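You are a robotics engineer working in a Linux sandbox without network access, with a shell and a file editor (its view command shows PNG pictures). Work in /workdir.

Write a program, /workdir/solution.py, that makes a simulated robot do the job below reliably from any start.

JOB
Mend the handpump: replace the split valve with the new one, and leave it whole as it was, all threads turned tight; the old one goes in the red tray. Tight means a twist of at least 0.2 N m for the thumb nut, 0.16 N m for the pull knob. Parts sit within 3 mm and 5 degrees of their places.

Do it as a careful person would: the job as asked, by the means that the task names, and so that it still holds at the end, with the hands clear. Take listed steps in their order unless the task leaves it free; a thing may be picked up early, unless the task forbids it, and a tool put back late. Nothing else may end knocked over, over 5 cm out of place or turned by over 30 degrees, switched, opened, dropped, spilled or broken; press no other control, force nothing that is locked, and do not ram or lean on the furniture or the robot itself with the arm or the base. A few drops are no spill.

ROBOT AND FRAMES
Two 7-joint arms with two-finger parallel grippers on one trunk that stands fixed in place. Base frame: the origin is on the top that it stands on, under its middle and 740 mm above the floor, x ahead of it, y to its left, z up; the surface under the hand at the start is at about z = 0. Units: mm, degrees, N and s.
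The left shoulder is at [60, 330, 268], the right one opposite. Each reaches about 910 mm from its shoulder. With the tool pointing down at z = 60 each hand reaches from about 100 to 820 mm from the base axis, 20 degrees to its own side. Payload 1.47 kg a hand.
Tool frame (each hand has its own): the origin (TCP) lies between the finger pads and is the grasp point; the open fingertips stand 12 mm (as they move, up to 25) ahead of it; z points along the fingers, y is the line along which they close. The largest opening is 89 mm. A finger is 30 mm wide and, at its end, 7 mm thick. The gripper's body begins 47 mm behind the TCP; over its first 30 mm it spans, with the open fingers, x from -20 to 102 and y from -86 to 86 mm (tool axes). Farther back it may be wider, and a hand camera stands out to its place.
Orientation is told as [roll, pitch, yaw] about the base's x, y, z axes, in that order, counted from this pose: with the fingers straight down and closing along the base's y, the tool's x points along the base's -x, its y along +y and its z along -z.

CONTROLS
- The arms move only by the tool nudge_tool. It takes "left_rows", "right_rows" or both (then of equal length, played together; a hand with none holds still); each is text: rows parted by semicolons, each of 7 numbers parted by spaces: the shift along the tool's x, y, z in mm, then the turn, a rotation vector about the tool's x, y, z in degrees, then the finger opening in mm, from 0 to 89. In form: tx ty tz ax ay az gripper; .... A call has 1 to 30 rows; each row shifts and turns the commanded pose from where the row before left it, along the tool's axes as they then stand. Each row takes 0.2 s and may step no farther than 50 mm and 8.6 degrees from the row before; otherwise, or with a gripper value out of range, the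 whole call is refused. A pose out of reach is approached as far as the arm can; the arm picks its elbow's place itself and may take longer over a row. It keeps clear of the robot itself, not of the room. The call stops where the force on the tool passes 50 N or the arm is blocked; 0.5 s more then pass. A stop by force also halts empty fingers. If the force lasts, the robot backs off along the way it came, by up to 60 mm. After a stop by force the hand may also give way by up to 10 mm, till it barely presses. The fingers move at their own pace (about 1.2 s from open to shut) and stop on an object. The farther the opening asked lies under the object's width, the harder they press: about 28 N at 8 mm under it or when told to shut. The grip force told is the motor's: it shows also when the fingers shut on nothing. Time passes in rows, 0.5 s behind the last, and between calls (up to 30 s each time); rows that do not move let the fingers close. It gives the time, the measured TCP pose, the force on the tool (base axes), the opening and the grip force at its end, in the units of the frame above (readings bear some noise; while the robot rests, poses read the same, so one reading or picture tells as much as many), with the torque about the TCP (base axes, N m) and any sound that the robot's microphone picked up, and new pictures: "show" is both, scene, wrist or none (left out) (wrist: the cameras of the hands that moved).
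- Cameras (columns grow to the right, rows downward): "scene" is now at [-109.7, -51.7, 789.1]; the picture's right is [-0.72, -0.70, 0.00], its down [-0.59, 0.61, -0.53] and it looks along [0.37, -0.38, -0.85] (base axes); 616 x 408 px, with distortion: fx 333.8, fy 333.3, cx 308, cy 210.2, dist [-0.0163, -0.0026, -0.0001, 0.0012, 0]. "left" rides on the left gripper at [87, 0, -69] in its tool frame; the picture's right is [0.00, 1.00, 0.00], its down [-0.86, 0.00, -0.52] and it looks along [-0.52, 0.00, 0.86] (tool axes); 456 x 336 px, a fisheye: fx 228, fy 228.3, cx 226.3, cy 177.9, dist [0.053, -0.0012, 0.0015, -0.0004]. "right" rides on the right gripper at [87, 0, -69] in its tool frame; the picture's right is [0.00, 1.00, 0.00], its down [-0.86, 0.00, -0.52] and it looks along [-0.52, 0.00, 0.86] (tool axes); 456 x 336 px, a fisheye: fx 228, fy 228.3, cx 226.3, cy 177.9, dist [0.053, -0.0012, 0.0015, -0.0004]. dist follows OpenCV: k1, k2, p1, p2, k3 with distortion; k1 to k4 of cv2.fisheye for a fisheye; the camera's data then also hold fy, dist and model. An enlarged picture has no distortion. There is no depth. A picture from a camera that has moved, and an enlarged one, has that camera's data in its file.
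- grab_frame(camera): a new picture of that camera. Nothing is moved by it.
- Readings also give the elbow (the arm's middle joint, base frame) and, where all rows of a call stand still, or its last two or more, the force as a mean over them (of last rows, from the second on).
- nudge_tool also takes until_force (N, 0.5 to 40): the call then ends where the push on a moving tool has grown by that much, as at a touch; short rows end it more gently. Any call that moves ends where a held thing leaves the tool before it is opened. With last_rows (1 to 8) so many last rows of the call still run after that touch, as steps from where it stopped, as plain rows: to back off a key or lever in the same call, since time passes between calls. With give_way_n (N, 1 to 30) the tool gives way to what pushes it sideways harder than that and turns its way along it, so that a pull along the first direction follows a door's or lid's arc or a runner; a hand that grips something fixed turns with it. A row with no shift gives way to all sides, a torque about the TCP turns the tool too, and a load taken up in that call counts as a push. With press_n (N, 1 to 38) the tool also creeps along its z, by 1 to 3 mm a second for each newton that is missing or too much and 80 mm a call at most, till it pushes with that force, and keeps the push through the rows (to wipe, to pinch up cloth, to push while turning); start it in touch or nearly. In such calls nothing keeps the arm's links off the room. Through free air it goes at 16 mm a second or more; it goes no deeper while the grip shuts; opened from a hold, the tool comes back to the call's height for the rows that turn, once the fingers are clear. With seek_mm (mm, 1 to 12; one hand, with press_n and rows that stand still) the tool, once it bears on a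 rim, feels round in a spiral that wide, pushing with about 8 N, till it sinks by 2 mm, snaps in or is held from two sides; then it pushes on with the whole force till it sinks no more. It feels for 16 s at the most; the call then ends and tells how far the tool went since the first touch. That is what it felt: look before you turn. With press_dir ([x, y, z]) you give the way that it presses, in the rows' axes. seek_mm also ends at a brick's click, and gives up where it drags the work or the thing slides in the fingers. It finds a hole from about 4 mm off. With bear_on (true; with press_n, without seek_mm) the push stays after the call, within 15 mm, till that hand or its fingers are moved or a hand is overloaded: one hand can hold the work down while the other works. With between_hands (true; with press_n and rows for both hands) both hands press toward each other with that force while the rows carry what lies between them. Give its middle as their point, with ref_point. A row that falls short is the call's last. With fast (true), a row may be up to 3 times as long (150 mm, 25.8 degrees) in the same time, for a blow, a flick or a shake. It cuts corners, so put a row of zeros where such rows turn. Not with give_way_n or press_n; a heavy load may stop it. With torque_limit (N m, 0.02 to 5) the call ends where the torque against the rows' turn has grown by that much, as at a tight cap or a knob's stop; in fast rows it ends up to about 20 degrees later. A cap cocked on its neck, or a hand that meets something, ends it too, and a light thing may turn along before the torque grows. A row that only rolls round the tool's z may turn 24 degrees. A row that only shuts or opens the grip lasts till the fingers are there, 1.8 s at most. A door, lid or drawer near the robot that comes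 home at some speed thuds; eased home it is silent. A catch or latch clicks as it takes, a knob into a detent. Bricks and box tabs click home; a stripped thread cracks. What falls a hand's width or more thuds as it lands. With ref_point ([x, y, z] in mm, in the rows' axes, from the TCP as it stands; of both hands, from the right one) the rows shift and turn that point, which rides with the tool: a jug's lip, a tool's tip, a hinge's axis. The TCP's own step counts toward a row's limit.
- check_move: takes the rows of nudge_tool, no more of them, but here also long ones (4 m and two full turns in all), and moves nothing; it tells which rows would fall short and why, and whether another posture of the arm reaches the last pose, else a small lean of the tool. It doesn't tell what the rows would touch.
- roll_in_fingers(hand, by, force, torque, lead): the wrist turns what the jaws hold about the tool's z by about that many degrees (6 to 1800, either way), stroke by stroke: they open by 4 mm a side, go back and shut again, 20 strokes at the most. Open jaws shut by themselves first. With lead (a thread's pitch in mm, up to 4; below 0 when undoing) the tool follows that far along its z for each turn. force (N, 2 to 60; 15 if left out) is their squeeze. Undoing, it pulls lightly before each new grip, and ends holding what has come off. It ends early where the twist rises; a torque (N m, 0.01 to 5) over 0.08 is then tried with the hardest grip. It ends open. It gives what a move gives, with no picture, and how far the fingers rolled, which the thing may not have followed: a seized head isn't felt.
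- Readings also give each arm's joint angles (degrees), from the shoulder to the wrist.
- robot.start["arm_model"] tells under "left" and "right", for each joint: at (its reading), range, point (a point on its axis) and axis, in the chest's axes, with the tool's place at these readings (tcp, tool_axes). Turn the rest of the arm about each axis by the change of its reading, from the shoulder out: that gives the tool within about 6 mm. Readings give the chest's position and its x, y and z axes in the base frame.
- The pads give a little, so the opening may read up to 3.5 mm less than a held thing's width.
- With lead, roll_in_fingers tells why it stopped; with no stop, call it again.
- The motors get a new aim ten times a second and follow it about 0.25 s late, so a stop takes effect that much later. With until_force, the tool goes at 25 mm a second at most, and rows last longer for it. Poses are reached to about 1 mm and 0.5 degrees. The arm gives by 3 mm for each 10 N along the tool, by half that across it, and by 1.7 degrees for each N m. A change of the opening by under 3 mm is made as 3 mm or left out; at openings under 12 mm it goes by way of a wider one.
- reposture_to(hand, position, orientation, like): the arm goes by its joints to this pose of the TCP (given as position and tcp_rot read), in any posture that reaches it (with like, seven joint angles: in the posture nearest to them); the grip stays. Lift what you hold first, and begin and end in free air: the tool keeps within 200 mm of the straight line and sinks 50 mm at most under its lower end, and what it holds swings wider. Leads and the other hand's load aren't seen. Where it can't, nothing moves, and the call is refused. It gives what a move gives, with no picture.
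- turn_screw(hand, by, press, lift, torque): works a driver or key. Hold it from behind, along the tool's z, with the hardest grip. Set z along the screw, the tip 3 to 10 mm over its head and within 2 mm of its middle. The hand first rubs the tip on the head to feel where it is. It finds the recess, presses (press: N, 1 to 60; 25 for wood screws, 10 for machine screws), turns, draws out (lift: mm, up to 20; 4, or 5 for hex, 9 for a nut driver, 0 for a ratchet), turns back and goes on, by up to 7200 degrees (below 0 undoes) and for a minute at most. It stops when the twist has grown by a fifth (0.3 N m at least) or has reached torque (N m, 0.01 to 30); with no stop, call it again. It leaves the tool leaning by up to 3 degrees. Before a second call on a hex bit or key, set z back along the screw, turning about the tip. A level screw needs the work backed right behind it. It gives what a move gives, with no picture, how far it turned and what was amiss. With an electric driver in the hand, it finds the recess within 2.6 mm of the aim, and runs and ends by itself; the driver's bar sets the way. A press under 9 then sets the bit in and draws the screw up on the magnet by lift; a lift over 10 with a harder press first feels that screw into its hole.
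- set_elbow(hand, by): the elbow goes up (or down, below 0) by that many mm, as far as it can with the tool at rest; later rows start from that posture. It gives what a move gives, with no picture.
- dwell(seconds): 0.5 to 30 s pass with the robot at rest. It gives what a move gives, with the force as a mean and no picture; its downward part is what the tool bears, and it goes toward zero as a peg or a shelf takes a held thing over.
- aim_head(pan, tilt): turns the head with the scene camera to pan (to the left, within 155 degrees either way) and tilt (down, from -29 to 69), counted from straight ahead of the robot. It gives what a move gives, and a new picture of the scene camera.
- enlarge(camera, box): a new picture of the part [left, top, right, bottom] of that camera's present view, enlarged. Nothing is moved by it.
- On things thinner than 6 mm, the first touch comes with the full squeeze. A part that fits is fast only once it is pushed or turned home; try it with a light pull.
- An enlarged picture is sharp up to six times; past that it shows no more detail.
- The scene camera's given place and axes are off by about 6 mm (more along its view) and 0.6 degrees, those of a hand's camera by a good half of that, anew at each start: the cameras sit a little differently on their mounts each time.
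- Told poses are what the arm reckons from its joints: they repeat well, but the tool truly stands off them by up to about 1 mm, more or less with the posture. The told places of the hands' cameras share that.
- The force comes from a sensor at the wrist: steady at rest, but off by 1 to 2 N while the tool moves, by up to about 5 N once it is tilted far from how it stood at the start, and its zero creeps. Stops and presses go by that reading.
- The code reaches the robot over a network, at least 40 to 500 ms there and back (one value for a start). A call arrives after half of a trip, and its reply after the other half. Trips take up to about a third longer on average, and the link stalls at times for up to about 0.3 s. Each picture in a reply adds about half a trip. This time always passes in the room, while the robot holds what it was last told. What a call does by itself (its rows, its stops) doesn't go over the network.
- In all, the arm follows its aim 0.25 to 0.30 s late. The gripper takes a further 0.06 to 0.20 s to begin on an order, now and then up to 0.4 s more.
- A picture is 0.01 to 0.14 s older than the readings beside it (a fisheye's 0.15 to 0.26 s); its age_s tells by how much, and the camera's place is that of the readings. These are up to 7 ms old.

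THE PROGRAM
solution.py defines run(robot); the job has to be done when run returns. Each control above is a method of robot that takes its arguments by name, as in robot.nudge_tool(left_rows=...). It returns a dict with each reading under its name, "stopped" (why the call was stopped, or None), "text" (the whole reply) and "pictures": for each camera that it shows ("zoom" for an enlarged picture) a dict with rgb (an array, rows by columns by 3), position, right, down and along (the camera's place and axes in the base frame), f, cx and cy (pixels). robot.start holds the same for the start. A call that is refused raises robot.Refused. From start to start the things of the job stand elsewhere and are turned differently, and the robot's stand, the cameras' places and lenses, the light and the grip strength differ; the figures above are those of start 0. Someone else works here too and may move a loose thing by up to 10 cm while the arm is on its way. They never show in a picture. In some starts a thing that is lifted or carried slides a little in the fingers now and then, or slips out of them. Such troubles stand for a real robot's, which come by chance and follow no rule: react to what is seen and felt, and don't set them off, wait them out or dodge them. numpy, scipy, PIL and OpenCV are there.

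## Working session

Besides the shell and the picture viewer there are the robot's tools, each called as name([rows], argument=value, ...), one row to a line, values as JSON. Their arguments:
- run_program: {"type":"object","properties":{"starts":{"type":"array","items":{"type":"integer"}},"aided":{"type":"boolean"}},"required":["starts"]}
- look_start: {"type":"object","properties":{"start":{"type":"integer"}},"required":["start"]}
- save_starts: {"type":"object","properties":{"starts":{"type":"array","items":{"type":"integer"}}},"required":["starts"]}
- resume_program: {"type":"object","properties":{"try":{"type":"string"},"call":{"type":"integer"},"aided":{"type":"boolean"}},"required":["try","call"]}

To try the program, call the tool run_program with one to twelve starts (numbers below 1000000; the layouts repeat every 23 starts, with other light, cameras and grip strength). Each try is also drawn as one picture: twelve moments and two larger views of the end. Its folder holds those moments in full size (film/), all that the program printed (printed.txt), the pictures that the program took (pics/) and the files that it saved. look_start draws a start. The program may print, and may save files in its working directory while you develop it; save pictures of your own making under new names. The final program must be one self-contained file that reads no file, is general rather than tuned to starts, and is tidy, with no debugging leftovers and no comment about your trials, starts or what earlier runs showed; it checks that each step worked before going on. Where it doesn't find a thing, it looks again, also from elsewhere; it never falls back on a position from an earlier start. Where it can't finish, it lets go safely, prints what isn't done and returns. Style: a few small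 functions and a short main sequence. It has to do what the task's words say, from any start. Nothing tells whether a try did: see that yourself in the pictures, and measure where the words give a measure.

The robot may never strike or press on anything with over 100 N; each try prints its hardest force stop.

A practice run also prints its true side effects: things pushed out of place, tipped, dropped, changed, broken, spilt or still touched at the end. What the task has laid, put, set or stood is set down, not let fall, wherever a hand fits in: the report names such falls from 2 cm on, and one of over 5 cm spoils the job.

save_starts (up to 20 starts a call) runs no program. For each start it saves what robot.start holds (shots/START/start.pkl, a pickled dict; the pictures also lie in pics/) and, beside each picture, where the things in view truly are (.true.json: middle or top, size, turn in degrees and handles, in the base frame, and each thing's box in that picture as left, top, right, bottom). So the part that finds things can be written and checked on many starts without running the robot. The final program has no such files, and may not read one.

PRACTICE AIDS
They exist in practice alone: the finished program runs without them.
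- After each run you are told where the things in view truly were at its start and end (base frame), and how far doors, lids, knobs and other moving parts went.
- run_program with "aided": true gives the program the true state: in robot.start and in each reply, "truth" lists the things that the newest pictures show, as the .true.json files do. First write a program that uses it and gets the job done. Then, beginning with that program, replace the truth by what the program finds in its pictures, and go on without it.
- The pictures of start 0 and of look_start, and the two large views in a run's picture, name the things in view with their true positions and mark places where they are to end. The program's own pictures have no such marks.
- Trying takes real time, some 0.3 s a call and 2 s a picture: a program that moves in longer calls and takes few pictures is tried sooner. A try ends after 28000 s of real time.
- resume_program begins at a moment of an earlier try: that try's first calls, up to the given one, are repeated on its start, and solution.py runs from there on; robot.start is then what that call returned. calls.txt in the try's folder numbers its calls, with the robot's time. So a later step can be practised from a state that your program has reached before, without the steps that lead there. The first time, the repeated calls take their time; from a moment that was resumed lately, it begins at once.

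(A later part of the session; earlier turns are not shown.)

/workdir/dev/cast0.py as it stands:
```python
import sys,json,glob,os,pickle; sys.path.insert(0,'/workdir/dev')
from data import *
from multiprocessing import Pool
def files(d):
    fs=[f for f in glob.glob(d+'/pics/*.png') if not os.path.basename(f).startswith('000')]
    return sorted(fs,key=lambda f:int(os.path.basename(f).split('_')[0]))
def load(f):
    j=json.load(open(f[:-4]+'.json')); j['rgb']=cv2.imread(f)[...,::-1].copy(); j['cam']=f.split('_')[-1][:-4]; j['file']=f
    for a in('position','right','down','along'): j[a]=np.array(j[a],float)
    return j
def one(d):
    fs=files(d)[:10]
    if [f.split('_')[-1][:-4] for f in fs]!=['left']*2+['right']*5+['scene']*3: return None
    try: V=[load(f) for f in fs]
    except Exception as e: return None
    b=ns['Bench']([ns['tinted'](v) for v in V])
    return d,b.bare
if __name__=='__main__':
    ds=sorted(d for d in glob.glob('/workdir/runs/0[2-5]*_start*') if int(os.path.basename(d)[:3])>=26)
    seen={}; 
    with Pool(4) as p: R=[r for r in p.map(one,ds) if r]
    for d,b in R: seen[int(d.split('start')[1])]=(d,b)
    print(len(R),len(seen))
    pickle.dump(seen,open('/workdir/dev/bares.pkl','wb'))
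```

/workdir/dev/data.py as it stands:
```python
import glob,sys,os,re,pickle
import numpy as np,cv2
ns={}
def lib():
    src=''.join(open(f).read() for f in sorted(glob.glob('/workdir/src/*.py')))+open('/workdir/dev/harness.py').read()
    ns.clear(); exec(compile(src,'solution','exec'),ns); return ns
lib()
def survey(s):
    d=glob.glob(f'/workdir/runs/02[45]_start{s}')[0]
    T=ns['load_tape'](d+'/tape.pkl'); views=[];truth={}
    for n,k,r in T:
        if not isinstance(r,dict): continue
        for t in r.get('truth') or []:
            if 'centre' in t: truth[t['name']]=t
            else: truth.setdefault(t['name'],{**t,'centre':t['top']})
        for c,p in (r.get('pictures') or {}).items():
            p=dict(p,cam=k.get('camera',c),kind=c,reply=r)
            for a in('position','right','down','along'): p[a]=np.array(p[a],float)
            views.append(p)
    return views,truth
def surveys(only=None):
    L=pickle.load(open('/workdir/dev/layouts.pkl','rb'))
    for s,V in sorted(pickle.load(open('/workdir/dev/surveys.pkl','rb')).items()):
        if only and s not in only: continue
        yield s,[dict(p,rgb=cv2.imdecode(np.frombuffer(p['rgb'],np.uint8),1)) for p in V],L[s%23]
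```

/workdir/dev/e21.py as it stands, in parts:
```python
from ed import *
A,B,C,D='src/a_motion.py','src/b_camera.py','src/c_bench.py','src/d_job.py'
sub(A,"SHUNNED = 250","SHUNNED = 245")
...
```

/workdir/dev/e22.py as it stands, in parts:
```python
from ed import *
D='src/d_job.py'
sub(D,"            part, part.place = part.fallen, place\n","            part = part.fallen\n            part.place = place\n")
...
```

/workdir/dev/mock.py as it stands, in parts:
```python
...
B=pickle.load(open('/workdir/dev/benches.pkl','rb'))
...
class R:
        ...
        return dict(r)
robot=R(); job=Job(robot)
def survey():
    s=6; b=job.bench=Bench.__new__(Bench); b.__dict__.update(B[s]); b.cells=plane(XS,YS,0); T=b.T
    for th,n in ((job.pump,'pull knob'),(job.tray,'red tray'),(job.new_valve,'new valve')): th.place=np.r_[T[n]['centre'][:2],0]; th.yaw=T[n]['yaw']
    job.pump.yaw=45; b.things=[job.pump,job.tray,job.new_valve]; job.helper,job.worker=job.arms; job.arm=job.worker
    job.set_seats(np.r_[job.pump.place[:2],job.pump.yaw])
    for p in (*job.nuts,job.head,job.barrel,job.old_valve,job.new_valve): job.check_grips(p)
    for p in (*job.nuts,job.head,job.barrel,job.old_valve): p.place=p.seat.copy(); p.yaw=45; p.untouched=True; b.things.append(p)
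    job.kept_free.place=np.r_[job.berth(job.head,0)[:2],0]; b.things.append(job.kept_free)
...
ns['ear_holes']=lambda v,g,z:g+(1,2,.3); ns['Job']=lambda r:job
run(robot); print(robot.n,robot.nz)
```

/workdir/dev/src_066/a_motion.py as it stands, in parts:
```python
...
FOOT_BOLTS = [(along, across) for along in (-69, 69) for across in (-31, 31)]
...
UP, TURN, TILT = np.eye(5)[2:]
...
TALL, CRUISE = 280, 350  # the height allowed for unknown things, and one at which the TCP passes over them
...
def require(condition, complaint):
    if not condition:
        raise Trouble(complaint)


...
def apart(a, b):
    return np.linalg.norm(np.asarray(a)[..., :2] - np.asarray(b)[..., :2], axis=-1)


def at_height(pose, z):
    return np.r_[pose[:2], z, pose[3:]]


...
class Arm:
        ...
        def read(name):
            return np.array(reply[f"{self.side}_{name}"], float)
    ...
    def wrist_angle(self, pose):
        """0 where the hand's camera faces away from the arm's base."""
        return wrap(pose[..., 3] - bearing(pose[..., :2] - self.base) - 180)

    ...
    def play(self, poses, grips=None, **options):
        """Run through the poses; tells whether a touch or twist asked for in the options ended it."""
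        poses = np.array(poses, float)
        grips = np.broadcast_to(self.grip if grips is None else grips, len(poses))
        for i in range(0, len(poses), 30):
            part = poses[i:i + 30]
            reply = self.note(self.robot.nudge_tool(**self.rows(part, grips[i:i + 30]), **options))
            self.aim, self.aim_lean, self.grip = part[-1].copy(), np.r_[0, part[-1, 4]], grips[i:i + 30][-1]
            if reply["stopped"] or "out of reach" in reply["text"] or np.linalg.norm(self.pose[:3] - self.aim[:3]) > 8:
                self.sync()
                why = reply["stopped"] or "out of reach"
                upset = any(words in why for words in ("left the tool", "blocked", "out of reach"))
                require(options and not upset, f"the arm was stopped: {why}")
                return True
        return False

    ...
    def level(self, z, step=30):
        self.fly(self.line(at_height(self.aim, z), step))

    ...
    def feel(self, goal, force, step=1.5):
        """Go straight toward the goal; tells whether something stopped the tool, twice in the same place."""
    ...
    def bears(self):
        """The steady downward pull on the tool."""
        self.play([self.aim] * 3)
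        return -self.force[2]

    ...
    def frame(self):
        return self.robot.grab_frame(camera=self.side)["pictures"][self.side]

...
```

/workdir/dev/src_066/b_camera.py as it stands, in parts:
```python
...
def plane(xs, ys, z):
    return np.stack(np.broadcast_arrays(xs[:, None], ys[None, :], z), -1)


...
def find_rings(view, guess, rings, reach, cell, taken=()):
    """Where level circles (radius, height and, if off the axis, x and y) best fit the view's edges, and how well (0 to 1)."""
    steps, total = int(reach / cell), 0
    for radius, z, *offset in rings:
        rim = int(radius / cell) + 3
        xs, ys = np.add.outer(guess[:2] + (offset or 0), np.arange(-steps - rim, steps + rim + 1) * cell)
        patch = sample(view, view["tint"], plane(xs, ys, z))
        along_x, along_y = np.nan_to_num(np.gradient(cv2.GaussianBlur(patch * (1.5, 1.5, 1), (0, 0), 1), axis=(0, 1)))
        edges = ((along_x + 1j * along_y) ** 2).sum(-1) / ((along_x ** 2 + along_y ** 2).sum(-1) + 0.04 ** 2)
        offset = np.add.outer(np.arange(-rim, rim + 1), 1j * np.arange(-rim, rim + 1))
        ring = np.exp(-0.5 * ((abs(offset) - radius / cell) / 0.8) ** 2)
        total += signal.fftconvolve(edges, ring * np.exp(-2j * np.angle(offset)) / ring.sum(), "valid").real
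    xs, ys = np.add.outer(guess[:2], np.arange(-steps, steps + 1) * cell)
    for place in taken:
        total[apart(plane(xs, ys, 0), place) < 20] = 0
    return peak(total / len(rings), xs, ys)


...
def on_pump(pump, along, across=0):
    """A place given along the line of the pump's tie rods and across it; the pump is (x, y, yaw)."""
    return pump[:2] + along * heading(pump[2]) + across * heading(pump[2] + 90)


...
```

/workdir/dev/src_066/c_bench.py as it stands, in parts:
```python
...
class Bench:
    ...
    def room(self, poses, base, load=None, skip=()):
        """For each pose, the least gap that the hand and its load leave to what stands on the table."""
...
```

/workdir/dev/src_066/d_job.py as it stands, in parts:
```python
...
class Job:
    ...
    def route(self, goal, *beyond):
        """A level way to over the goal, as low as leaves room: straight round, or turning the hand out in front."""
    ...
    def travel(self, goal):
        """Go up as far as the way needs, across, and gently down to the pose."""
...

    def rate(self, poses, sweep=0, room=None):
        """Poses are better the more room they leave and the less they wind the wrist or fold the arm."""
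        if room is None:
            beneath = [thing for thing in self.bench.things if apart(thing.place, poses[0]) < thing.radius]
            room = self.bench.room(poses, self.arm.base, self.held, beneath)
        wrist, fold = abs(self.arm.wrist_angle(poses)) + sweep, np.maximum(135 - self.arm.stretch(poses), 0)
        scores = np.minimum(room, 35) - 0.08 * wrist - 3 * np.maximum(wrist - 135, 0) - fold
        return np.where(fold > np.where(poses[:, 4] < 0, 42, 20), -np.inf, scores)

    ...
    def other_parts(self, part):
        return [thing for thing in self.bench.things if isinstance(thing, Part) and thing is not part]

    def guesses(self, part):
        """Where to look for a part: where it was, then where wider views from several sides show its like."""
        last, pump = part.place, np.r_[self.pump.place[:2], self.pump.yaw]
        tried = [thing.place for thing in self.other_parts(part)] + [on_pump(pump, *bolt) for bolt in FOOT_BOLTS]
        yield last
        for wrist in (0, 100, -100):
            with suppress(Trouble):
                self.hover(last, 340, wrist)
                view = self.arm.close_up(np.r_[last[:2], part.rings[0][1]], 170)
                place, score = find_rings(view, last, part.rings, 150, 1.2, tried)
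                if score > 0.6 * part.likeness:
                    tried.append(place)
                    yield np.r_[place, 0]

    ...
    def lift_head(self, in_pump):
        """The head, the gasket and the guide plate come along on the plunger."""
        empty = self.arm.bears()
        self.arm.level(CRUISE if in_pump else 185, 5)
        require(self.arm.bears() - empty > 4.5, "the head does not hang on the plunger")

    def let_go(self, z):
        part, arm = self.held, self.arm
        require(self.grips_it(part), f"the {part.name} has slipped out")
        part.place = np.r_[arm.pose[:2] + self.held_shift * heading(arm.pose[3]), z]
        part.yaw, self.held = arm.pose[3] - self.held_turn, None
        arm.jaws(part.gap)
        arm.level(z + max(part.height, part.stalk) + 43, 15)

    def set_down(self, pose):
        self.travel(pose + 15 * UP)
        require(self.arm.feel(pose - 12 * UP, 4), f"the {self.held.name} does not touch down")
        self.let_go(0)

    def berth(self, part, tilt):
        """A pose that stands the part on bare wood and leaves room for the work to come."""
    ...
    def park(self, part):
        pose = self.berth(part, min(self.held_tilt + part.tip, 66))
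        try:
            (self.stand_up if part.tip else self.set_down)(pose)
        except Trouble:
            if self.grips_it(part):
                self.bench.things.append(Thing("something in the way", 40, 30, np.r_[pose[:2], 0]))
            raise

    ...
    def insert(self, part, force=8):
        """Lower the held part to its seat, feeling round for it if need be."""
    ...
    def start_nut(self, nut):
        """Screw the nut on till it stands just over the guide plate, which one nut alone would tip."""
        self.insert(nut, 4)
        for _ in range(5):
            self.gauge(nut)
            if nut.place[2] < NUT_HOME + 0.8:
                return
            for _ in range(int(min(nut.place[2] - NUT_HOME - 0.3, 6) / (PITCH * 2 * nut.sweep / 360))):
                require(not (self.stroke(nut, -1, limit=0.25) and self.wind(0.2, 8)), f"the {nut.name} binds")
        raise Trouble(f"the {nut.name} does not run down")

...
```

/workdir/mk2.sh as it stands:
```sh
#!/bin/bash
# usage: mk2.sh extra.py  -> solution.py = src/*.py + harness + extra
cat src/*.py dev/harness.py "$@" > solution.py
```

```bash
cd /workdir; ls runs/066_start435/pics | grep png | tr '\n' ' ' | cut -c1-1800; echo; grep -v check_move runs/066_start435/calls.txt | awk '$2>640 && $2<1000' | tr '\n' ';' | sed 's/nudge_tool/N/g; s/ s / /g; s/grab_frame/G/g; s/enlarge/Z/g'
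```

```text
000_left.png 000_right.png 000_scene.png 006_left.png 009_left.png 013_right.png 015_right.png 018_right.png 020_right.png 024_right.png 025_scene.png 026_scene.png 027_scene.png 039_right.png 040_zoom.png 045_right.png 046_zoom.png 051_right.png 052_zoom.png 079_right.png 080_zoom.png 183_right.png 184_zoom.png 374_right.png 375_zoom.png 391_right.png 392_zoom.png 402_right.png 403_zoom.png 432_right.png 433_zoom.png 458_right.png 459_zoom.png 468_right.png 469_zoom.png 497_right.png 498_zoom.png 525_right.png 526_zoom.png 530_right.png 531_zoom.png 537_right.png 538_zoom.png 543_right.png 544_zoom.png 549_right.png 550_zoom.png 554_right.png 555_zoom.png 560_right.png 561_zoom.png 566_left.png 570_left.png 573_right.png 575_right.png 577_right.png 579_right.png 582_right.png 583_scene.png 584_scene.png 585_scene.png 594_right.png 595_zoom.png 603_right.png 604_zoom.png 608_right.png 609_zoom.png 614_right.png 615_zoom.png 619_right.png 620_zoom.png 626_right.png 627_zoom.png 632_right.png 633_zoom.png 638_right.png 639_zoom.png 644_left.png 647_left.png 650_right.png 652_right.png 654_right.png 656_right.png 660_right.png 661_scene.png 662_scene.png 663_scene.png 671_right.png 672_zoom.png 676_right.png 677_zoom.png 682_right.png 683_zoom.png 687_right.png 688_zoom.png 693_right.png 694_zoom.png 700_right.png 701_zoom.png 707_right.png 708_zoom.png 713_left.png 716_left.png 719_right.png 721_right.png 723_right.png 725_right.png 728_right.png 729_scene.png 730_scene.png 731_scene.png 740_right.png 741_zoom.png 749_right.png 750_zoom.png 756_right.png 757_zoom.png 762_right.png 763_zoom.png 767_right.png 768_zoom.png 774_right.png 775_zoom.png 779_right.png 780_zoom.png 785_right.png 786_zoom.png 791_left.png 794_left.png 797_right.png 799_right.png 801_right.png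 803_r

302 641.4 N;303 643.2 N;304 645.2 N;307 650.0 N;308 657.7 N;309 661.2 N;310 662.7 N;311 664.3 N;312 666.1 N;313 667.6 N;314 669.8 N;315 671.8 N;316 673.4 N;318 677.3 N;319 683.2 N;320 684.2 N;321 687.0 N;322 688.6 N;323 690.7 N;326 695.7 N;327 696.0 G;328 696.3 Z;331 698.8 N;332 700.4 reposture_to;333 709.6 N;334 713.1 N;335 714.5 N;336 716.5 N;337 718.1 N;340 721.2 N;341 722.6 set_elbow;342 724.4 N;343 724.7 G;344 725.1 Z;345 726.9 N;346 729.1 N;347 730.8 N;350 734.4 N;351 736.0 reposture_to;352 745.2 N;353 745.4 G;354 745.8 Z;356 747.4 N;358 749.5 N;359 752.0 N;360 753.0 N;361 754.0 N;362 755.1 N;363 756.1 N;364 759.0 N;365 760.8 N;366 762.8 N;369 766.2 N;370 767.5 set_elbow;371 773.5 N;372 775.1 set_elbow;373 785.2 N;374 788.9 N;375 790.5 N;376 792.3 N;377 793.9 N;378 795.5 N;381 798.5 N;382 798.8 G;383 799.1 Z;385 800.7 N;387 803.2 N;388 805.8 N;389 806.8 N;390 809.6 N;391 811.4 N;392 813.4 N;394 819.1 N;395 827.2 N;396 828.3 N;397 829.3 N;398 830.3 N;399 831.4 N;400 835.8 N;401 837.5 N;402 838.9 N;403 840.6 N;405 845.3 N;406 849.4 N;407 849.7 G;408 850.1 Z;409 851.6 N;410 853.9 N;411 855.7 N;414 859.1 N;415 862.6 N;416 862.8 G;417 863.3 Z;419 864.9 N;421 867.1 N;422 869.6 N;423 870.6 N;424 871.6 N;425 872.6 N;426 873.7 N;427 876.5 N;428 878.6 N;429 880.6 N;431 885.3 N;432 891.8 N;433 892.8 N;434 897.3 N;435 899.0 N;436 900.7 N;437 902.5 N;438 904.3 N;439 906.5 N;440 908.1 N;443 912.7 N;444 913.0 G;445 913.4 Z;447 915.0 N;449 917.2 N;450 919.7 N;451 920.7 N;452 923.5 N;453 925.6 N;454 927.0 N;455 929.0 N;456 930.5 N;459 932.2 N;460 933.4 N;461 934.7 N;464 936.5 N;465 937.9 N;466 940.1 N;467 941.7 N;470 944.2 N;471 946.5 N;472 946.7 G;473 947.0 Z;476 949.9 N;477 950.2 G;478 950.5 Z;481 953.2 N;482 958.4 N;483 958.6 G;484 959.0 Z;487 964.3 N;488 965.6 set_elbow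;489 965.9 G;490 966.2 Z;493 970.4 N;494 975.5 N;495 975.8 G;496 976.1 Z;499 982.4 N;500 982.6 G;501 983.0 Z;504 987.8 N;505 993.0 N;506 993.2 G;507 993.5 Z;508 996.1 N;509 998.9 N;
```

View /workdir/runs/066_start435/film.png

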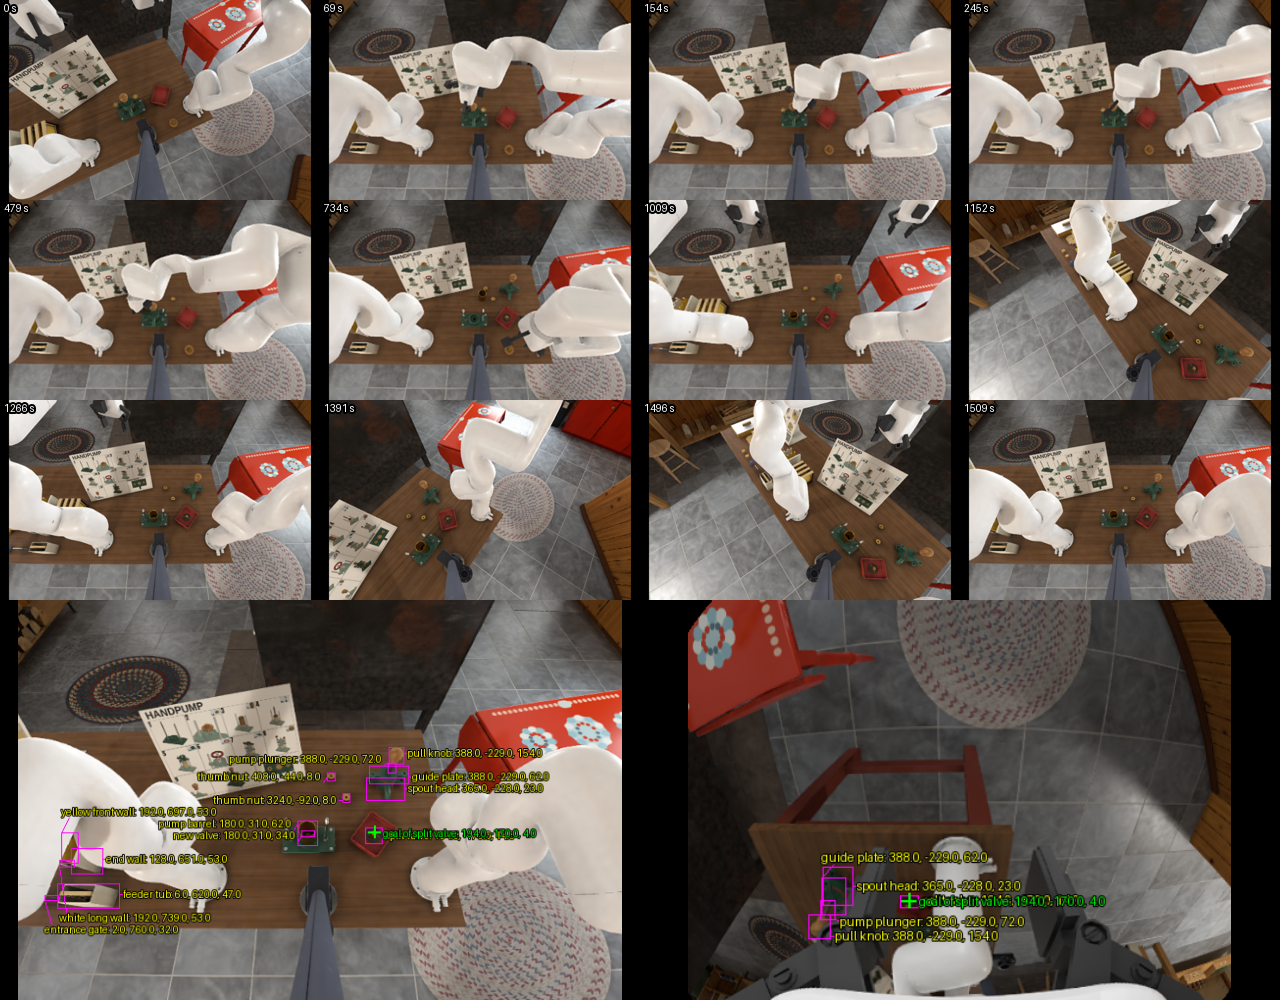

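```bash
cd /workdir/dev; cat > h435.py <<'E'
import sys; sys.path.insert(0,'/workdir/dev')
from cast0 import *
np.set_printoptions(precision=2,suppress=True,linewidth=200)
d='/workdir/runs/066_start435/pics/'
cast=ns['colour_cast'](dict(rgb=cv2.imread(d+'000_right.png')[...,::-1])); print(cast)
head=ns['new_parts']()[1]; ims=[]
for n in (498,526,531,538,544,550,555,561):
    v=ns['tinted'](load(d+f'{n}_zoom.png'),cast); P=np.array([388,-229,0.])
    f,s=ns['fit_part'](v,P,head); w=ns['find_rings'](v,P,head.rings,150,1.2)
    print(n,v['position'],v['rgb'].shape,'close',f,round(s,2),'wide',w[0],round(w[1],2))
    im=v['rgb'][...,::-1].copy()
    for r,z in head.rings[:1]:
        for c,col in((f,(0,255,0)),):
            px=ns['project'](v,np.c_[c+r*ns['heading'](np.arange(0,360,15)),np.full(24,z)])
            for p in px: cv2.circle(im,tuple(int(x) for x in p),2,col,-1)
    ims.append(cv2.resize(im,(400,400)))
cv2.imwrite('/workdir/view/c.png',np.vstack([np.hstack(ims[:4]),np.hstack(ims[4:])]))
E
python3 h435.py
```

```text
[0. 0. 0.]
498 [ 465.2 -166.9  303.4] (456, 456, 3) close [ 400.2  -231.29] 0.03 wide [ 390.29 -199.61] 0.49
526 [ 482.4 -184.2  304.4] (456, 456, 3) close [ 390.34 -229.89] 0.42 wide [ 390.4 -229.5] 0.44
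531 [ 481.8 -183.   409.2] (456, 456, 3) close [ 389.18 -229.42] 0.49 wide [ 312.52 -176.13] 0.69
538 [ 385.5 -129.2  304.2] (456, 456, 3) close [ 376. -241.] 0.0 wide [ 308.8  -151.57] 0.37
544 [ 358.5 -137.   409.4] (456, 456, 3) close [ 390.12 -227.57] 0.53 wide [ 263.76 -157.14] 0.74
550 [ 326.6 -100.2  304.7] (456, 456, 3) close [ 376. -241.] 0.0 wide [ 274.14 -135.76] 0.5
555 [ 413.2 -297.4  409.7] (456, 456, 3) close [ 387.51 -228.58] 0.57 wide [ 285.01 -223.53] 0.68
561 [ 363.2 -185.3  305.2] (456, 456, 3) close [ 376. -241.] 0.0 wide [ 291.48 -193.2 ] 0.3
```

View /workdir/view/c.png

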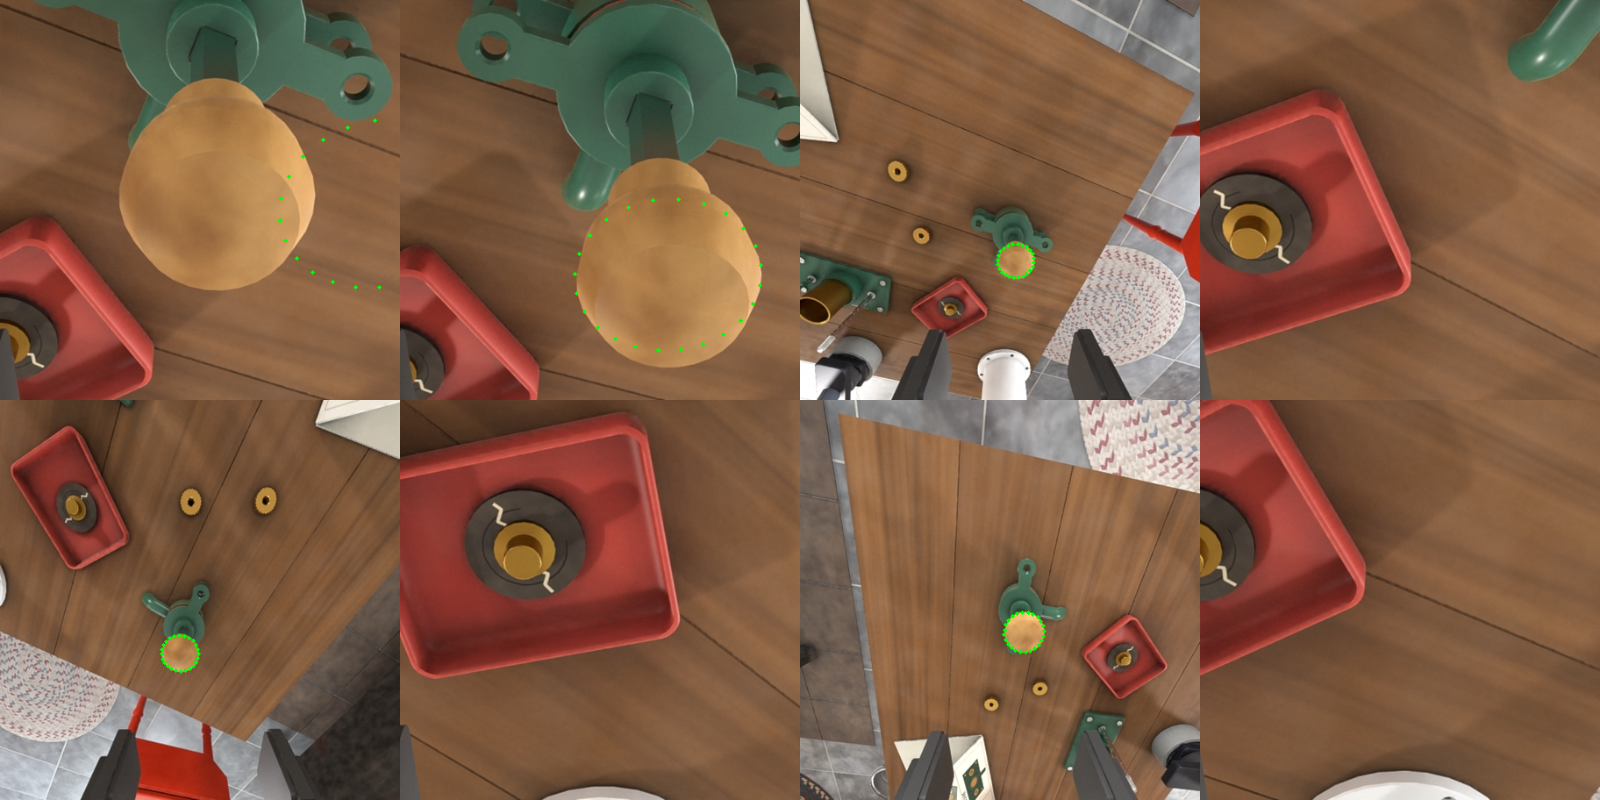

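```bash
cd /workdir; cp solution.py dev/solution_066.py; cat > dev/probe_h.py <<'E'
def run(robot):
    print({k:v for k,v in robot.start.items() if k.startswith('right') or k=='t'})
    for cam in ('scene','right'):
        r=robot.grab_frame(camera=cam)
        print([(t['name'],t.get('centre'),t.get('tilt')) for t in r.get('truth',[]) if t['name'] in('pull knob','spout head','pump plunger')])
    r=robot.dwell(seconds=1); print(r['text'][:900])
    robot.enlarge(camera='right',box=[120,100,340,336])
E
./mk2.sh dev/probe_h.py
```

```text
(no output)
```

resume_program(try="066_start435", call=456, aided=true)

```text
start 435: the program ran to its end; ended at 933 s after 4 calls; force stops 0; side effects: lift knob is still touched; picture: runs/067_start435/film.png
truly, at the start (base frame, mm): new valve middle [4.0, -168.0, 10.0], turned -68.0 degrees; pump barrel middle [180.0, 30.0, 62.0], turned -90.0 degrees; spout head middle [158.0, 30.0, 111.0], turned -90.0 degrees; red gasket middle [180.0, 30.0, 136.0], turned -90.0 degrees; guide plate middle [180.0, 30.0, 151.0], turned -90.0 degrees; thumb nut middle [180.0, 82.0, 155.0], turned -90.0 degrees; thumb nut middle [180.0, -22.0, 155.0], turned -90.0 degrees; pull knob middle [180.0, 30.0, 197.0], turned -90.0 degrees; red tray top [194.0, -170.0, 4.0], turned -38.0 degrees; leaflet middle [456.0, 271.0, 133.0], turned -76.0 degrees; red tray middle [194.0, -170.0, 12.0], turned -38.0 degrees
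truly, at the end (base frame, mm): new valve middle [180.0, 31.0, 34.0], turned -89.0 degrees; pump barrel middle [180.0, 31.0, 62.0], turned -90.0 degrees; pump plunger middle [390.0, -199.0, 73.0], turned -90.0 degrees; spout head middle [369.0, -199.0, 23.0], turned -90.0 degrees; red gasket middle [391.0, -199.0, 48.0], turned -90.0 degrees; guide plate middle [390.0, -199.0, 62.0], turned -90.0 degrees; thumb nut middle [408.0, -44.0, 8.0], turned -127.0 degrees; thumb nut middle [324.0, -92.0, 8.0], turned -160.0 degrees; pull knob middle [388.0, -198.0, 154.0], turned -90.0 degrees; split valve middle [194.0, -170.0, 14.0], turned -87.0 degrees; red tray top [194.0, -170.0, 4.0], turned -38.0 degrees; red tray middle [194.0, -170.0, 12.0], turned -38.0 degrees; end wall middle [128.0, 651.0, 53.0], turned -90.0 degrees; feeder tub middle [6.0, 620.0, 47.0], turned 0.0 degrees; yellow front wall middle [192.0, 697.0, 53.0], turned -180.0 degrees; white long wall middle [192.0, 739.0, 53.0], turned -180.0 degrees
{'t': 930.5, 'right_position': [387.4, -197.7, 186.7], 'right_tcp_rot': [0.1, 0.0, -179.7], 'right_contact_force': [-0.4, 0.5, -2.6], 'right_mean force': [-0.3, 0.45, -2.55], 'right_ft_torque': [-0.04, -0.12, -0.01], 'right_width': 40.0, 'right_finger_force': 25.7, 'right_joint angles': [30.7, -20.0, -8.3, 143.9, -3.5, 55.9, 24.5], 'right_elbow': [20.0, -362.9, 561.0], "right joints allow a turn about the tool's z of": [160.0, -250.0]}
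[('pump plunger', [390.0, -199.0, 73.0], 1), ('spout head', [369.0, -199.0, 23.0], 0), ('pull knob', [388.0, -198.0, 154.0], 1)]
[('pump plunger', [390.0, -199.0, 73.0], 1), ('spout head', [369.0, -199.0, 23.0], 0), ('pull knob', [388.0, -198.0, 154.0], 1)]
t: 932.9
left_position: [61.1, 690.3, 429.8]
left_tcp_rot: [-0.3, 0.0, -89.8]
left_contact_force: [0.2, -0.1, -0.2]
left_mean force: [0.16, -0.01, -0.05]
left_ft_torque: [0.06, 0.02, 0.05]
left_width: 88.8
left_finger_force: 0.1
left_joint angles: [-58.3, -21.6, -23.0, 102.9, -8.7, 97.1, 9.2]
left_elbow: [8.9, 287.0, 558.0]
right_position: [387.4, -197.7, 186.7]
right_tcp_rot: [0.0, 0.0, -179.7]
right_contact_force: [-0.6, 0.4, -2.7]
right_mean force: [-0.52, 0.47, -2.55]
right_ft_torque: [-0.01, -0.1, -0.01]
right_width: 40.0
right_finger_force: 25.7
right_joint angles: [30.7, -20.0, -8.3, 143.9, -3.5, 55.9, 24.5]
right_elbow: [20.0, -362.9, 561.0]
chest position: [0.0, -0.2, 268.0]
chest axes: [[1.0, 0.0, 0.0], [0.0, 1.0, 0.0], [0.0, 0.0, 1.0]]
head pan, tilt: [0.1, 63.9]
```

```bash
cd /workdir; cp dev/solution_066.py solution.py
```

```text
(no output)
```

```bash
cd /workdir; python3 - <<'E'
def sub(f,a,b):
    s=open(f).read(); assert s.count(a)==1,(f,a); open(f,'w').write(s.replace(a,b))
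sub('src/b_camera.py','''    for place in taken:
        total[apart(plane(xs, ys, 0), place) < 20] = 0
''','''    for point in taken:
        sight = point - view["position"]
        in_line = view["position"] + sight * (rings[0][1] - view["position"][2]) / sight[2]
        total[apart(plane(xs, ys, 0), in_line) < 20] = 0
''')
sub('src/d_job.py','''        tried = [thing.place for thing in self.other_parts(part)] + [on_pump(pump, *bolt) for bolt in FOOT_BOLTS]
''','''        tried = [thing.place + (0, 0, z) for thing in self.other_parts(part) for z in (0, thing.height, thing.rings[0][1])]
        tried += [np.r_[on_pump(pump, *bolt), 14] for bolt in FOOT_BOLTS]
''')
sub('src/d_job.py','''                    tried.append(place)
''','''                    tried.append(np.r_[place, part.rings[0][1]])
''')
sub('src/d_job.py','''        """The head, the gasket and the guide plate come along on the plunger."""
        empty = self.arm.bears()
        self.arm.level(CRUISE if in_pump else 185, 5)
        require(self.arm.bears() - empty > 4.5, "the head does not hang on the plunger")
''','''        """The head, the gasket and the guide plate come along on the plunger; a head that stays on the table is let go."""
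        arm, taken, empty = self.arm, self.arm.aim.copy(), self.arm.bears()
        arm.level(CRUISE if in_pump else 185, 5)
        hangs = arm.bears() - empty > 4.5
        if not hangs and not in_pump:
            arm.feel(taken, 4)
            self.let_go(0)
        require(hangs, "the head does not hang from the fingers")
''')
sub('src/d_job.py','''    def set_down(self, pose):
        self.travel(pose + 15 * UP)
''','''    def set_down(self, pose):
        """Lower the held part till it rests; the long knob may have slid a good way in the fingers."""
        self.travel(pose + (35 if self.held is self.head else 15) * UP)
''')
E
awk 'length>128' src/*.py; cd dev; python3 mock.py | tail -2; cat > h435b.py <<'E'
import sys; sys.path.insert(0,'/workdir/dev')
from cast0 import *
np.set_printoptions(precision=1,suppress=True,linewidth=200)
d='/workdir/runs/066_start435/pics/'
nuts,head,barrel,old,new=ns['new_parts']()
for p,pl in ((nuts[0],(408,-44,0)),(nuts[1],(324,-92,0)),(barrel,(180,31,28)),(old,(194,-170,0)),(new,(180,31,24))): p.place=np.array(pl,float)
tried=[t.place+(0,0,z) for t in (*nuts,barrel,old,new) for z in (0,t.height,t.rings[0][1])]+[np.r_[ns['on_pump'](np.r_[180,30,-90.],*b),14] for b in ns['FOOT_BOLTS']]
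for n in (531,544,555,609,620,633,677,688,701,757,768,780):
    v=ns['tinted'](load(d+f'{n}_zoom.png'),0)
    w=ns['find_rings'](v,np.array([400,-215,0.]),head.rings,150,1.2,tried); print(n,v['position'],w[0],round(w[1],2))
E
python3 h435b.py
```

```text
The pump is mended.
485 {'first thumb nut': 147.0, 'second thumb nut': 147.0}
531 [ 481.8 -183.   409.2] [ 389.3 -229.2] 0.61
544 [ 358.5 -137.   409.4] [ 390.2 -227.2] 0.61
555 [ 413.2 -297.4  409.7] [ 387.4 -229.4] 0.67
609 [ 482.4 -184.2  409.4] [ 389.6 -229.3] 0.61
620 [ 358.1 -136.8  409.5] [ 390.1 -227.6] 0.61
633 [ 414.9 -297.6  408.7] [ 387.6 -229.2] 0.67
677 [ 481.7 -182.9  408.1] [ 389.6 -229.4] 0.6
688 [ 358.3 -135.7  409.3] [ 389.8 -227.6] 0.59
701 [ 414.3 -297.4  408.6] [ 387.3 -229.5] 0.67
757 [ 482.  -183.5  409.2] [ 389.6 -229.2] 0.6
768 [ 358.6 -136.3  409.6] [ 390.2 -227.6] 0.61
780 [ 414.7 -297.3  409. ] [ 387.2 -229.1] 0.67
```

View /workdir/runs/066_start433/film.png

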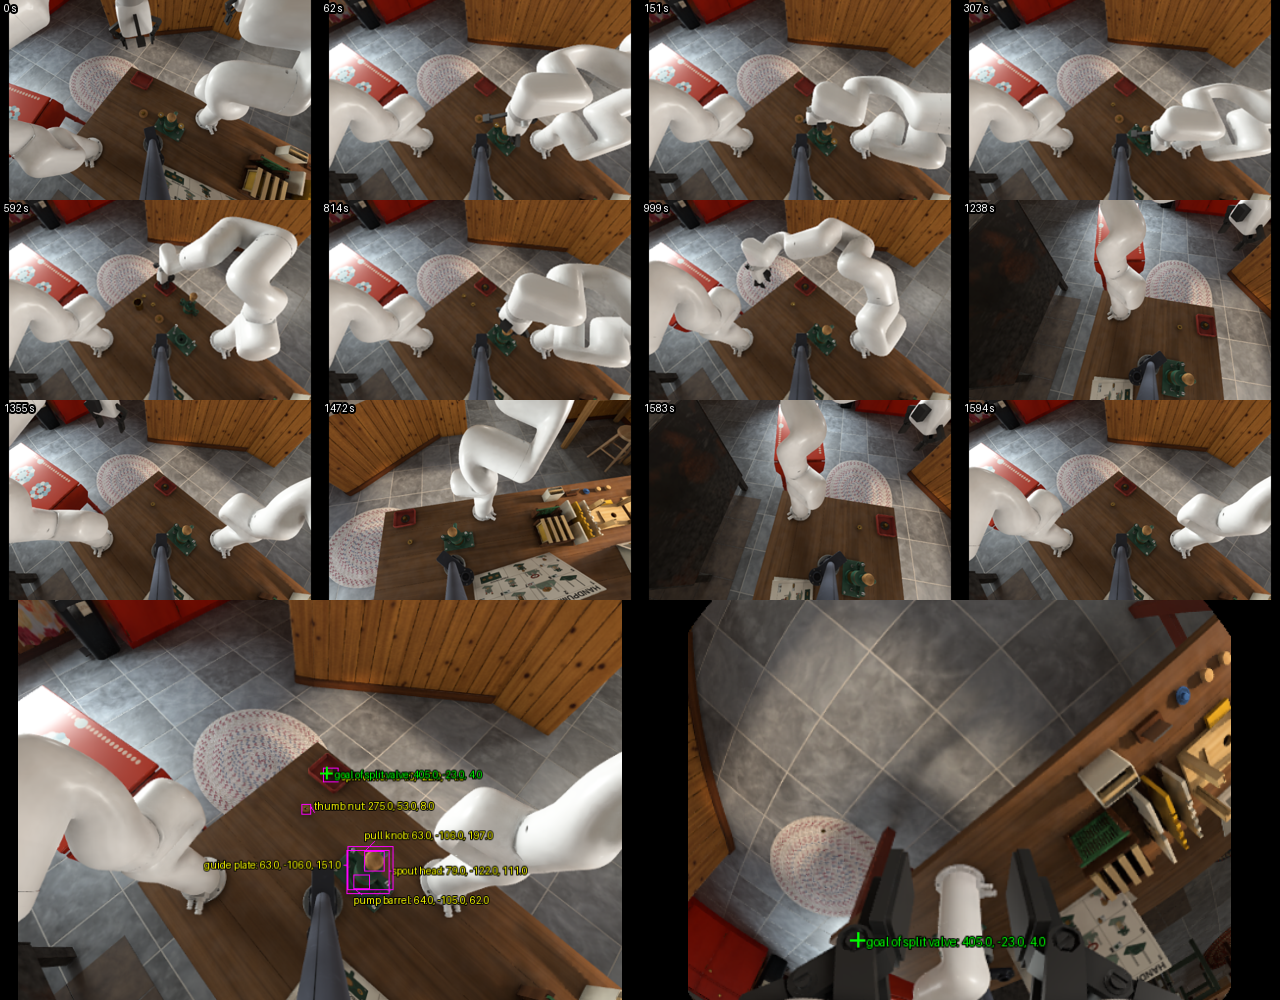

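```bash
cd /workdir/dev; cat > n433.py <<'E'
import sys; sys.path.insert(0,'/workdir/dev')
from cast0 import *
np.set_printoptions(precision=0,suppress=True,linewidth=200)
for d in ('066_start433','057_start402'):
    d='/workdir/runs/'+d; fs=files(d); G=[l.split() for l in open(d+'/calls.txt') if 'enlarge' in l]
    Z=[f for f in fs if 'zoom' in f]
    # first search of the whole table after the survey
    k=next(int(os.path.basename(f).split('_')[0]) for f in fs[12:] if 'left' in f and '_scene' in ''.join(fs[fs.index(f):fs.index(f)+10]))
    zs=[(i,f) for i,f in enumerate(Z) if int(os.path.basename(f).split('_')[0])<k][-8:]
    print(d); ims=[]
    for i,f in zs:
        v=load(f); p=v['position']+v['along']*(15-v['position'][2])/v['along'][2]; print(os.path.basename(f),G[i][:2],v['position'],'looks at',p)
        ims.append(cv2.resize(v['rgb'][...,::-1],(200,200)))
    cv2.imwrite('/workdir/view/c%s.png'%d[-3:],np.hstack(ims))
cv2.imwrite('/workdir/view/c.png',np.vstack([cv2.imread('/workdir/view/c433.png'),cv2.imread('/workdir/view/c402.png')]))
E
python3 n433.py; cat ../runs/057_start402/printed.txt | head -4
```

```text
/workdir/runs/066_start433
493_zoom.png ['443', '772.9'] [ 130. -172.  414.] looks at [-37.   0.  15.]
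525_zoom.png ['474', '832.1'] [382. 187. 170.] looks at [333. 107.  15.]
549_zoom.png ['497', '865.3'] [299. 175. 170.] looks at [259.  90.  15.]
554_zoom.png ['502', '868.5'] [299. 175. 409.] looks at [197. -41.  15.]
559_zoom.png ['507', '872.6'] [179. 120. 409.] looks at [409.  56.  15.]
565_zoom.png ['513', '887.4'] [420. 293. 171.] looks at [373. 211.  15.]
570_zoom.png ['518', '893.1'] [333.  46. 410.] looks at [139. 184.  15.]
577_zoom.png ['525', '908.1'] [409.  29. 169.] looks at [345. -39.  15.]
/workdir/runs/057_start402
464_zoom.png ['415', '786.9'] [197. -97. 414.] looks at [25. 73. 15.]
469_zoom.png ['420', '790.5'] [ 197. -103.  414.] looks at [30. 71. 15.]
471_zoom.png ['422', '791.1'] [ 197. -103.  414.] looks at [30. 71. 15.]
502_zoom.png ['451', '851.7'] [582. 123. 171.] looks at [511.  60.  15.]
524_zoom.png ['473', '888.9'] [500. 137. 170.] looks at [436.  69.  15.]
529_zoom.png ['478', '892.7'] [501. 137. 409.] looks at [336. -37.  15.]
535_zoom.png ['483', '897.5'] [369. 122. 409.] looks at [569. -10.  15.]
620_zoom.png ['568', '919.3'] [493.   5. 409.] looks at [348. 195.  15.]
run down the second nut: the arm was stopped: stopped in row 14 (right hand): the held thing left the tool; the commanded pose is now the measured one
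run down the second nut: the second thumb nut is not seen
run down the second nut: the second thumb nut is not seen
run down the second nut: the second thumb nut is not seen
```

View /workdir/view/c.png

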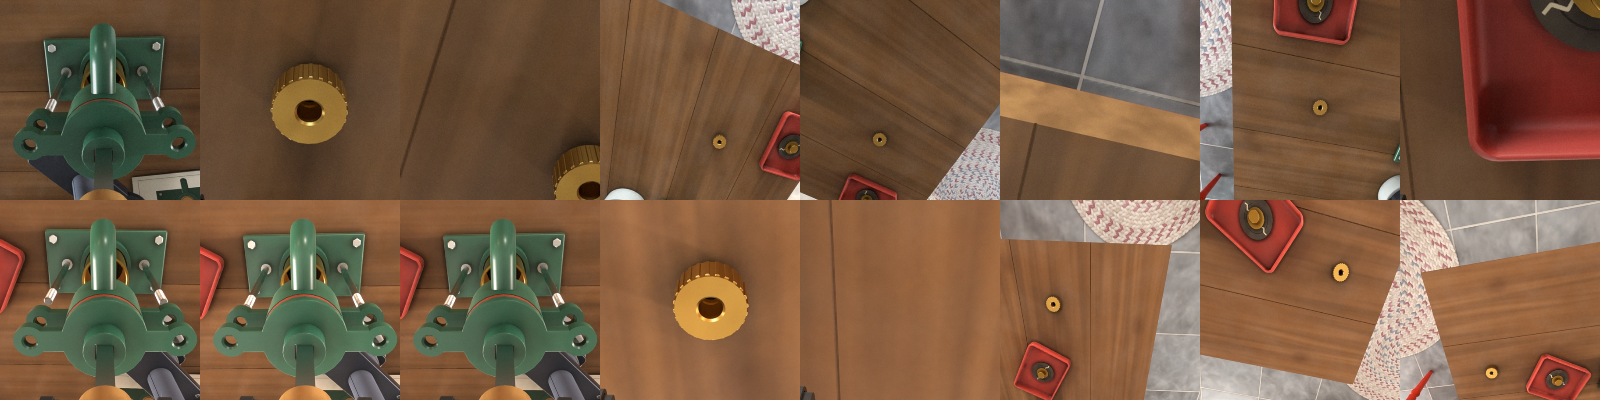

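```bash
cd /workdir; python3 - <<'E'
def sub(f,a,b):
    s=open(f).read(); assert s.count(a)==1,(f,a); open(f,'w').write(s.replace(a,b))
sub('src/d_job.py','''    def rate(self, poses, sweep=0, room=None):''','''    def keep_low(self, berth):
        """Between its berth and the pump a nut, which would roll far after a long fall, is carried low over the table."""
        way = at_height(berth, 70) + np.outer(np.arange(0, 0.8, 0.05), np.r_[self.pump.place[:2] - berth[:2], 0, 0, 0])
        free = (self.bench.room(way, self.arm.base, self.held) > 20) & (apart(way, self.arm.base) > 230)
        way = way[np.cumprod(free) > 0]
        if len(way) and apart(way[-1], berth) > 50 and self.route(way[-1]) is not None:
            self.travel(way[-1])

    def rate(self, poses, sweep=0, room=None):''')
sub('src/d_job.py','''        pose = self.berth(part, min(self.held_tilt + part.tip, 66))
''','''        pose = self.berth(part, min(self.held_tilt + part.tip, 66))
        if part in self.nuts and apart(self.arm.pose, part.seat) < 8:
            self.keep_low(pose)
''')
sub('src/d_job.py','''        self.insert(nut, 4)
''','''        self.keep_low(self.arm.aim)
        self.insert(nut, 4)
''')
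E
awk 'length>128' src/*.py; cd dev; python3 - <<'E'
s=open('mock.py').read()
s=s.replace("s=6; b=","s=S; b=").replace("job.pump.yaw=45;","job.pump.yaw=YAW;").replace("p.yaw=45;","p.yaw=YAW;")
head,tail=s.split("robot=R(); job=Job(robot)")
body="robot=R(); job=Job(robot)"+tail.replace("run(robot); print(robot.n,robot.nz)","run(robot)")
open('mock2.py','w').write(head+'''
np.set_printoptions(precision=0,suppress=True)
J=Job; kl=J.keep_low; rt=J.route
def k(s,b):
    a=s.arm.aim.copy(); b=b.copy(); kl(s,b); e=s.arm.aim
    print('   berth %3d from pump; stop %s'%(apart(b,s.pump.place),'none' if (a==e).all() else '%3d from pump, %3d from base, wrist %d'%(apart(e,s.pump.place),apart(e,s.arm.base),s.arm.wrist_angle(e))))
J.keep_low=k
for S in [x for x in sorted(B) if x in (0,1,2,3,6,7,8,11,12,15,17,19,21)]:
    YAW=B[S]['T']['pull knob']['yaw']; print(S,YAW); Job=J
    exec(%r)
'''.replace('%r','BODY').replace('BODY',repr(body)))
E
python3 mock2.py 2>&1 | tail -90
```

```text
0 -45.0
   berth 379 from pump; stop none
   berth 166 from pump; stop none
   berth 166 from pump; stop none
   berth 379 from pump; stop 246 from pump, 230 from base, wrist -72
The pump is mended.
1 -45.0
   berth 255 from pump; stop none
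   berth 330 from pump; stop 248 from pump, 417 from base, wrist 5
   berth 330 from pump; stop 248 from pump, 417 from base, wrist -34
   berth 255 from pump; stop 191 from pump, 355 from base, wrist -33
The pump is mended.
2 -90.0
   berth 184 from pump; stop none
   berth 254 from pump; stop 165 from pump, 410 from base, wrist -17
   berth 254 from pump; stop 165 from pump, 410 from base, wrist -57
   berth 184 from pump; stop none
The pump is mended.
3 45.0
   berth 262 from pump; stop none
   berth 336 from pump; stop none
   berth 336 from pump; stop none
   berth 262 from pump; stop none
The pump is mended.
6 45.0
   berth 365 from pump; stop none
   berth 286 from pump; stop none
   berth 286 from pump; stop none
   berth 365 from pump; stop none
The pump is mended.
7 -45.0
   berth 249 from pump; stop none
   berth 328 from pump; stop 246 from pump, 376 from base, wrist -15
   berth 328 from pump; stop 246 from pump, 376 from base, wrist -55
   berth 249 from pump; stop none
The pump is mended.
8 -45.0
   berth 350 from pump; stop none
   berth 347 from pump; stop 294 from pump, 355 from base, wrist -20
   berth 347 from pump; stop 294 from pump, 355 from base, wrist -60
   berth 350 from pump; stop none
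The pump is mended.
11 45.0
   berth 333 from pump; stop none
   berth 394 from pump; stop none
   berth 394 from pump; stop 256 from pump, 482 from base, wrist -58
   berth 333 from pump; stop none
The pump is mended.
12 -90.0
   berth 191 from pump; stop none
   berth 183 from pump; stop none
   berth 183 from pump; stop none
   berth 191 from pump; stop none
The pump is mended.
15 45.0
   berth 179 from pump; stop none
   berth 164 from pump; stop none
   berth 164 from pump; stop none
   berth 179 from pump; stop none
The pump is mended.
17 45.0
   berth 213 from pump; stop none
   berth 320 from pump; stop none
put in the new valve: the valve is held the wrong way round
   berth 320 from pump; stop none
   berth 213 from pump; stop none
The pump is mended.
19 45.0
   berth 264 from pump; stop none
   berth 348 from pump; stop 244 from pump, 423 from base, wrist 27
   berth 348 from pump; stop 156 from pump, 346 from base, wrist -18
   berth 264 from pump; stop 185 from pump, 367 from base, wrist -105
The pump is mended.
21 -90.0
   berth 188 from pump; stop none
   berth 243 from pump; stop none
put in the new valve: the valve is held the wrong way round
   berth 243 from pump; stop 158 from pump, 405 from base, wrist -58
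   berth 188 from pump; stop none
The pump is mended.
```

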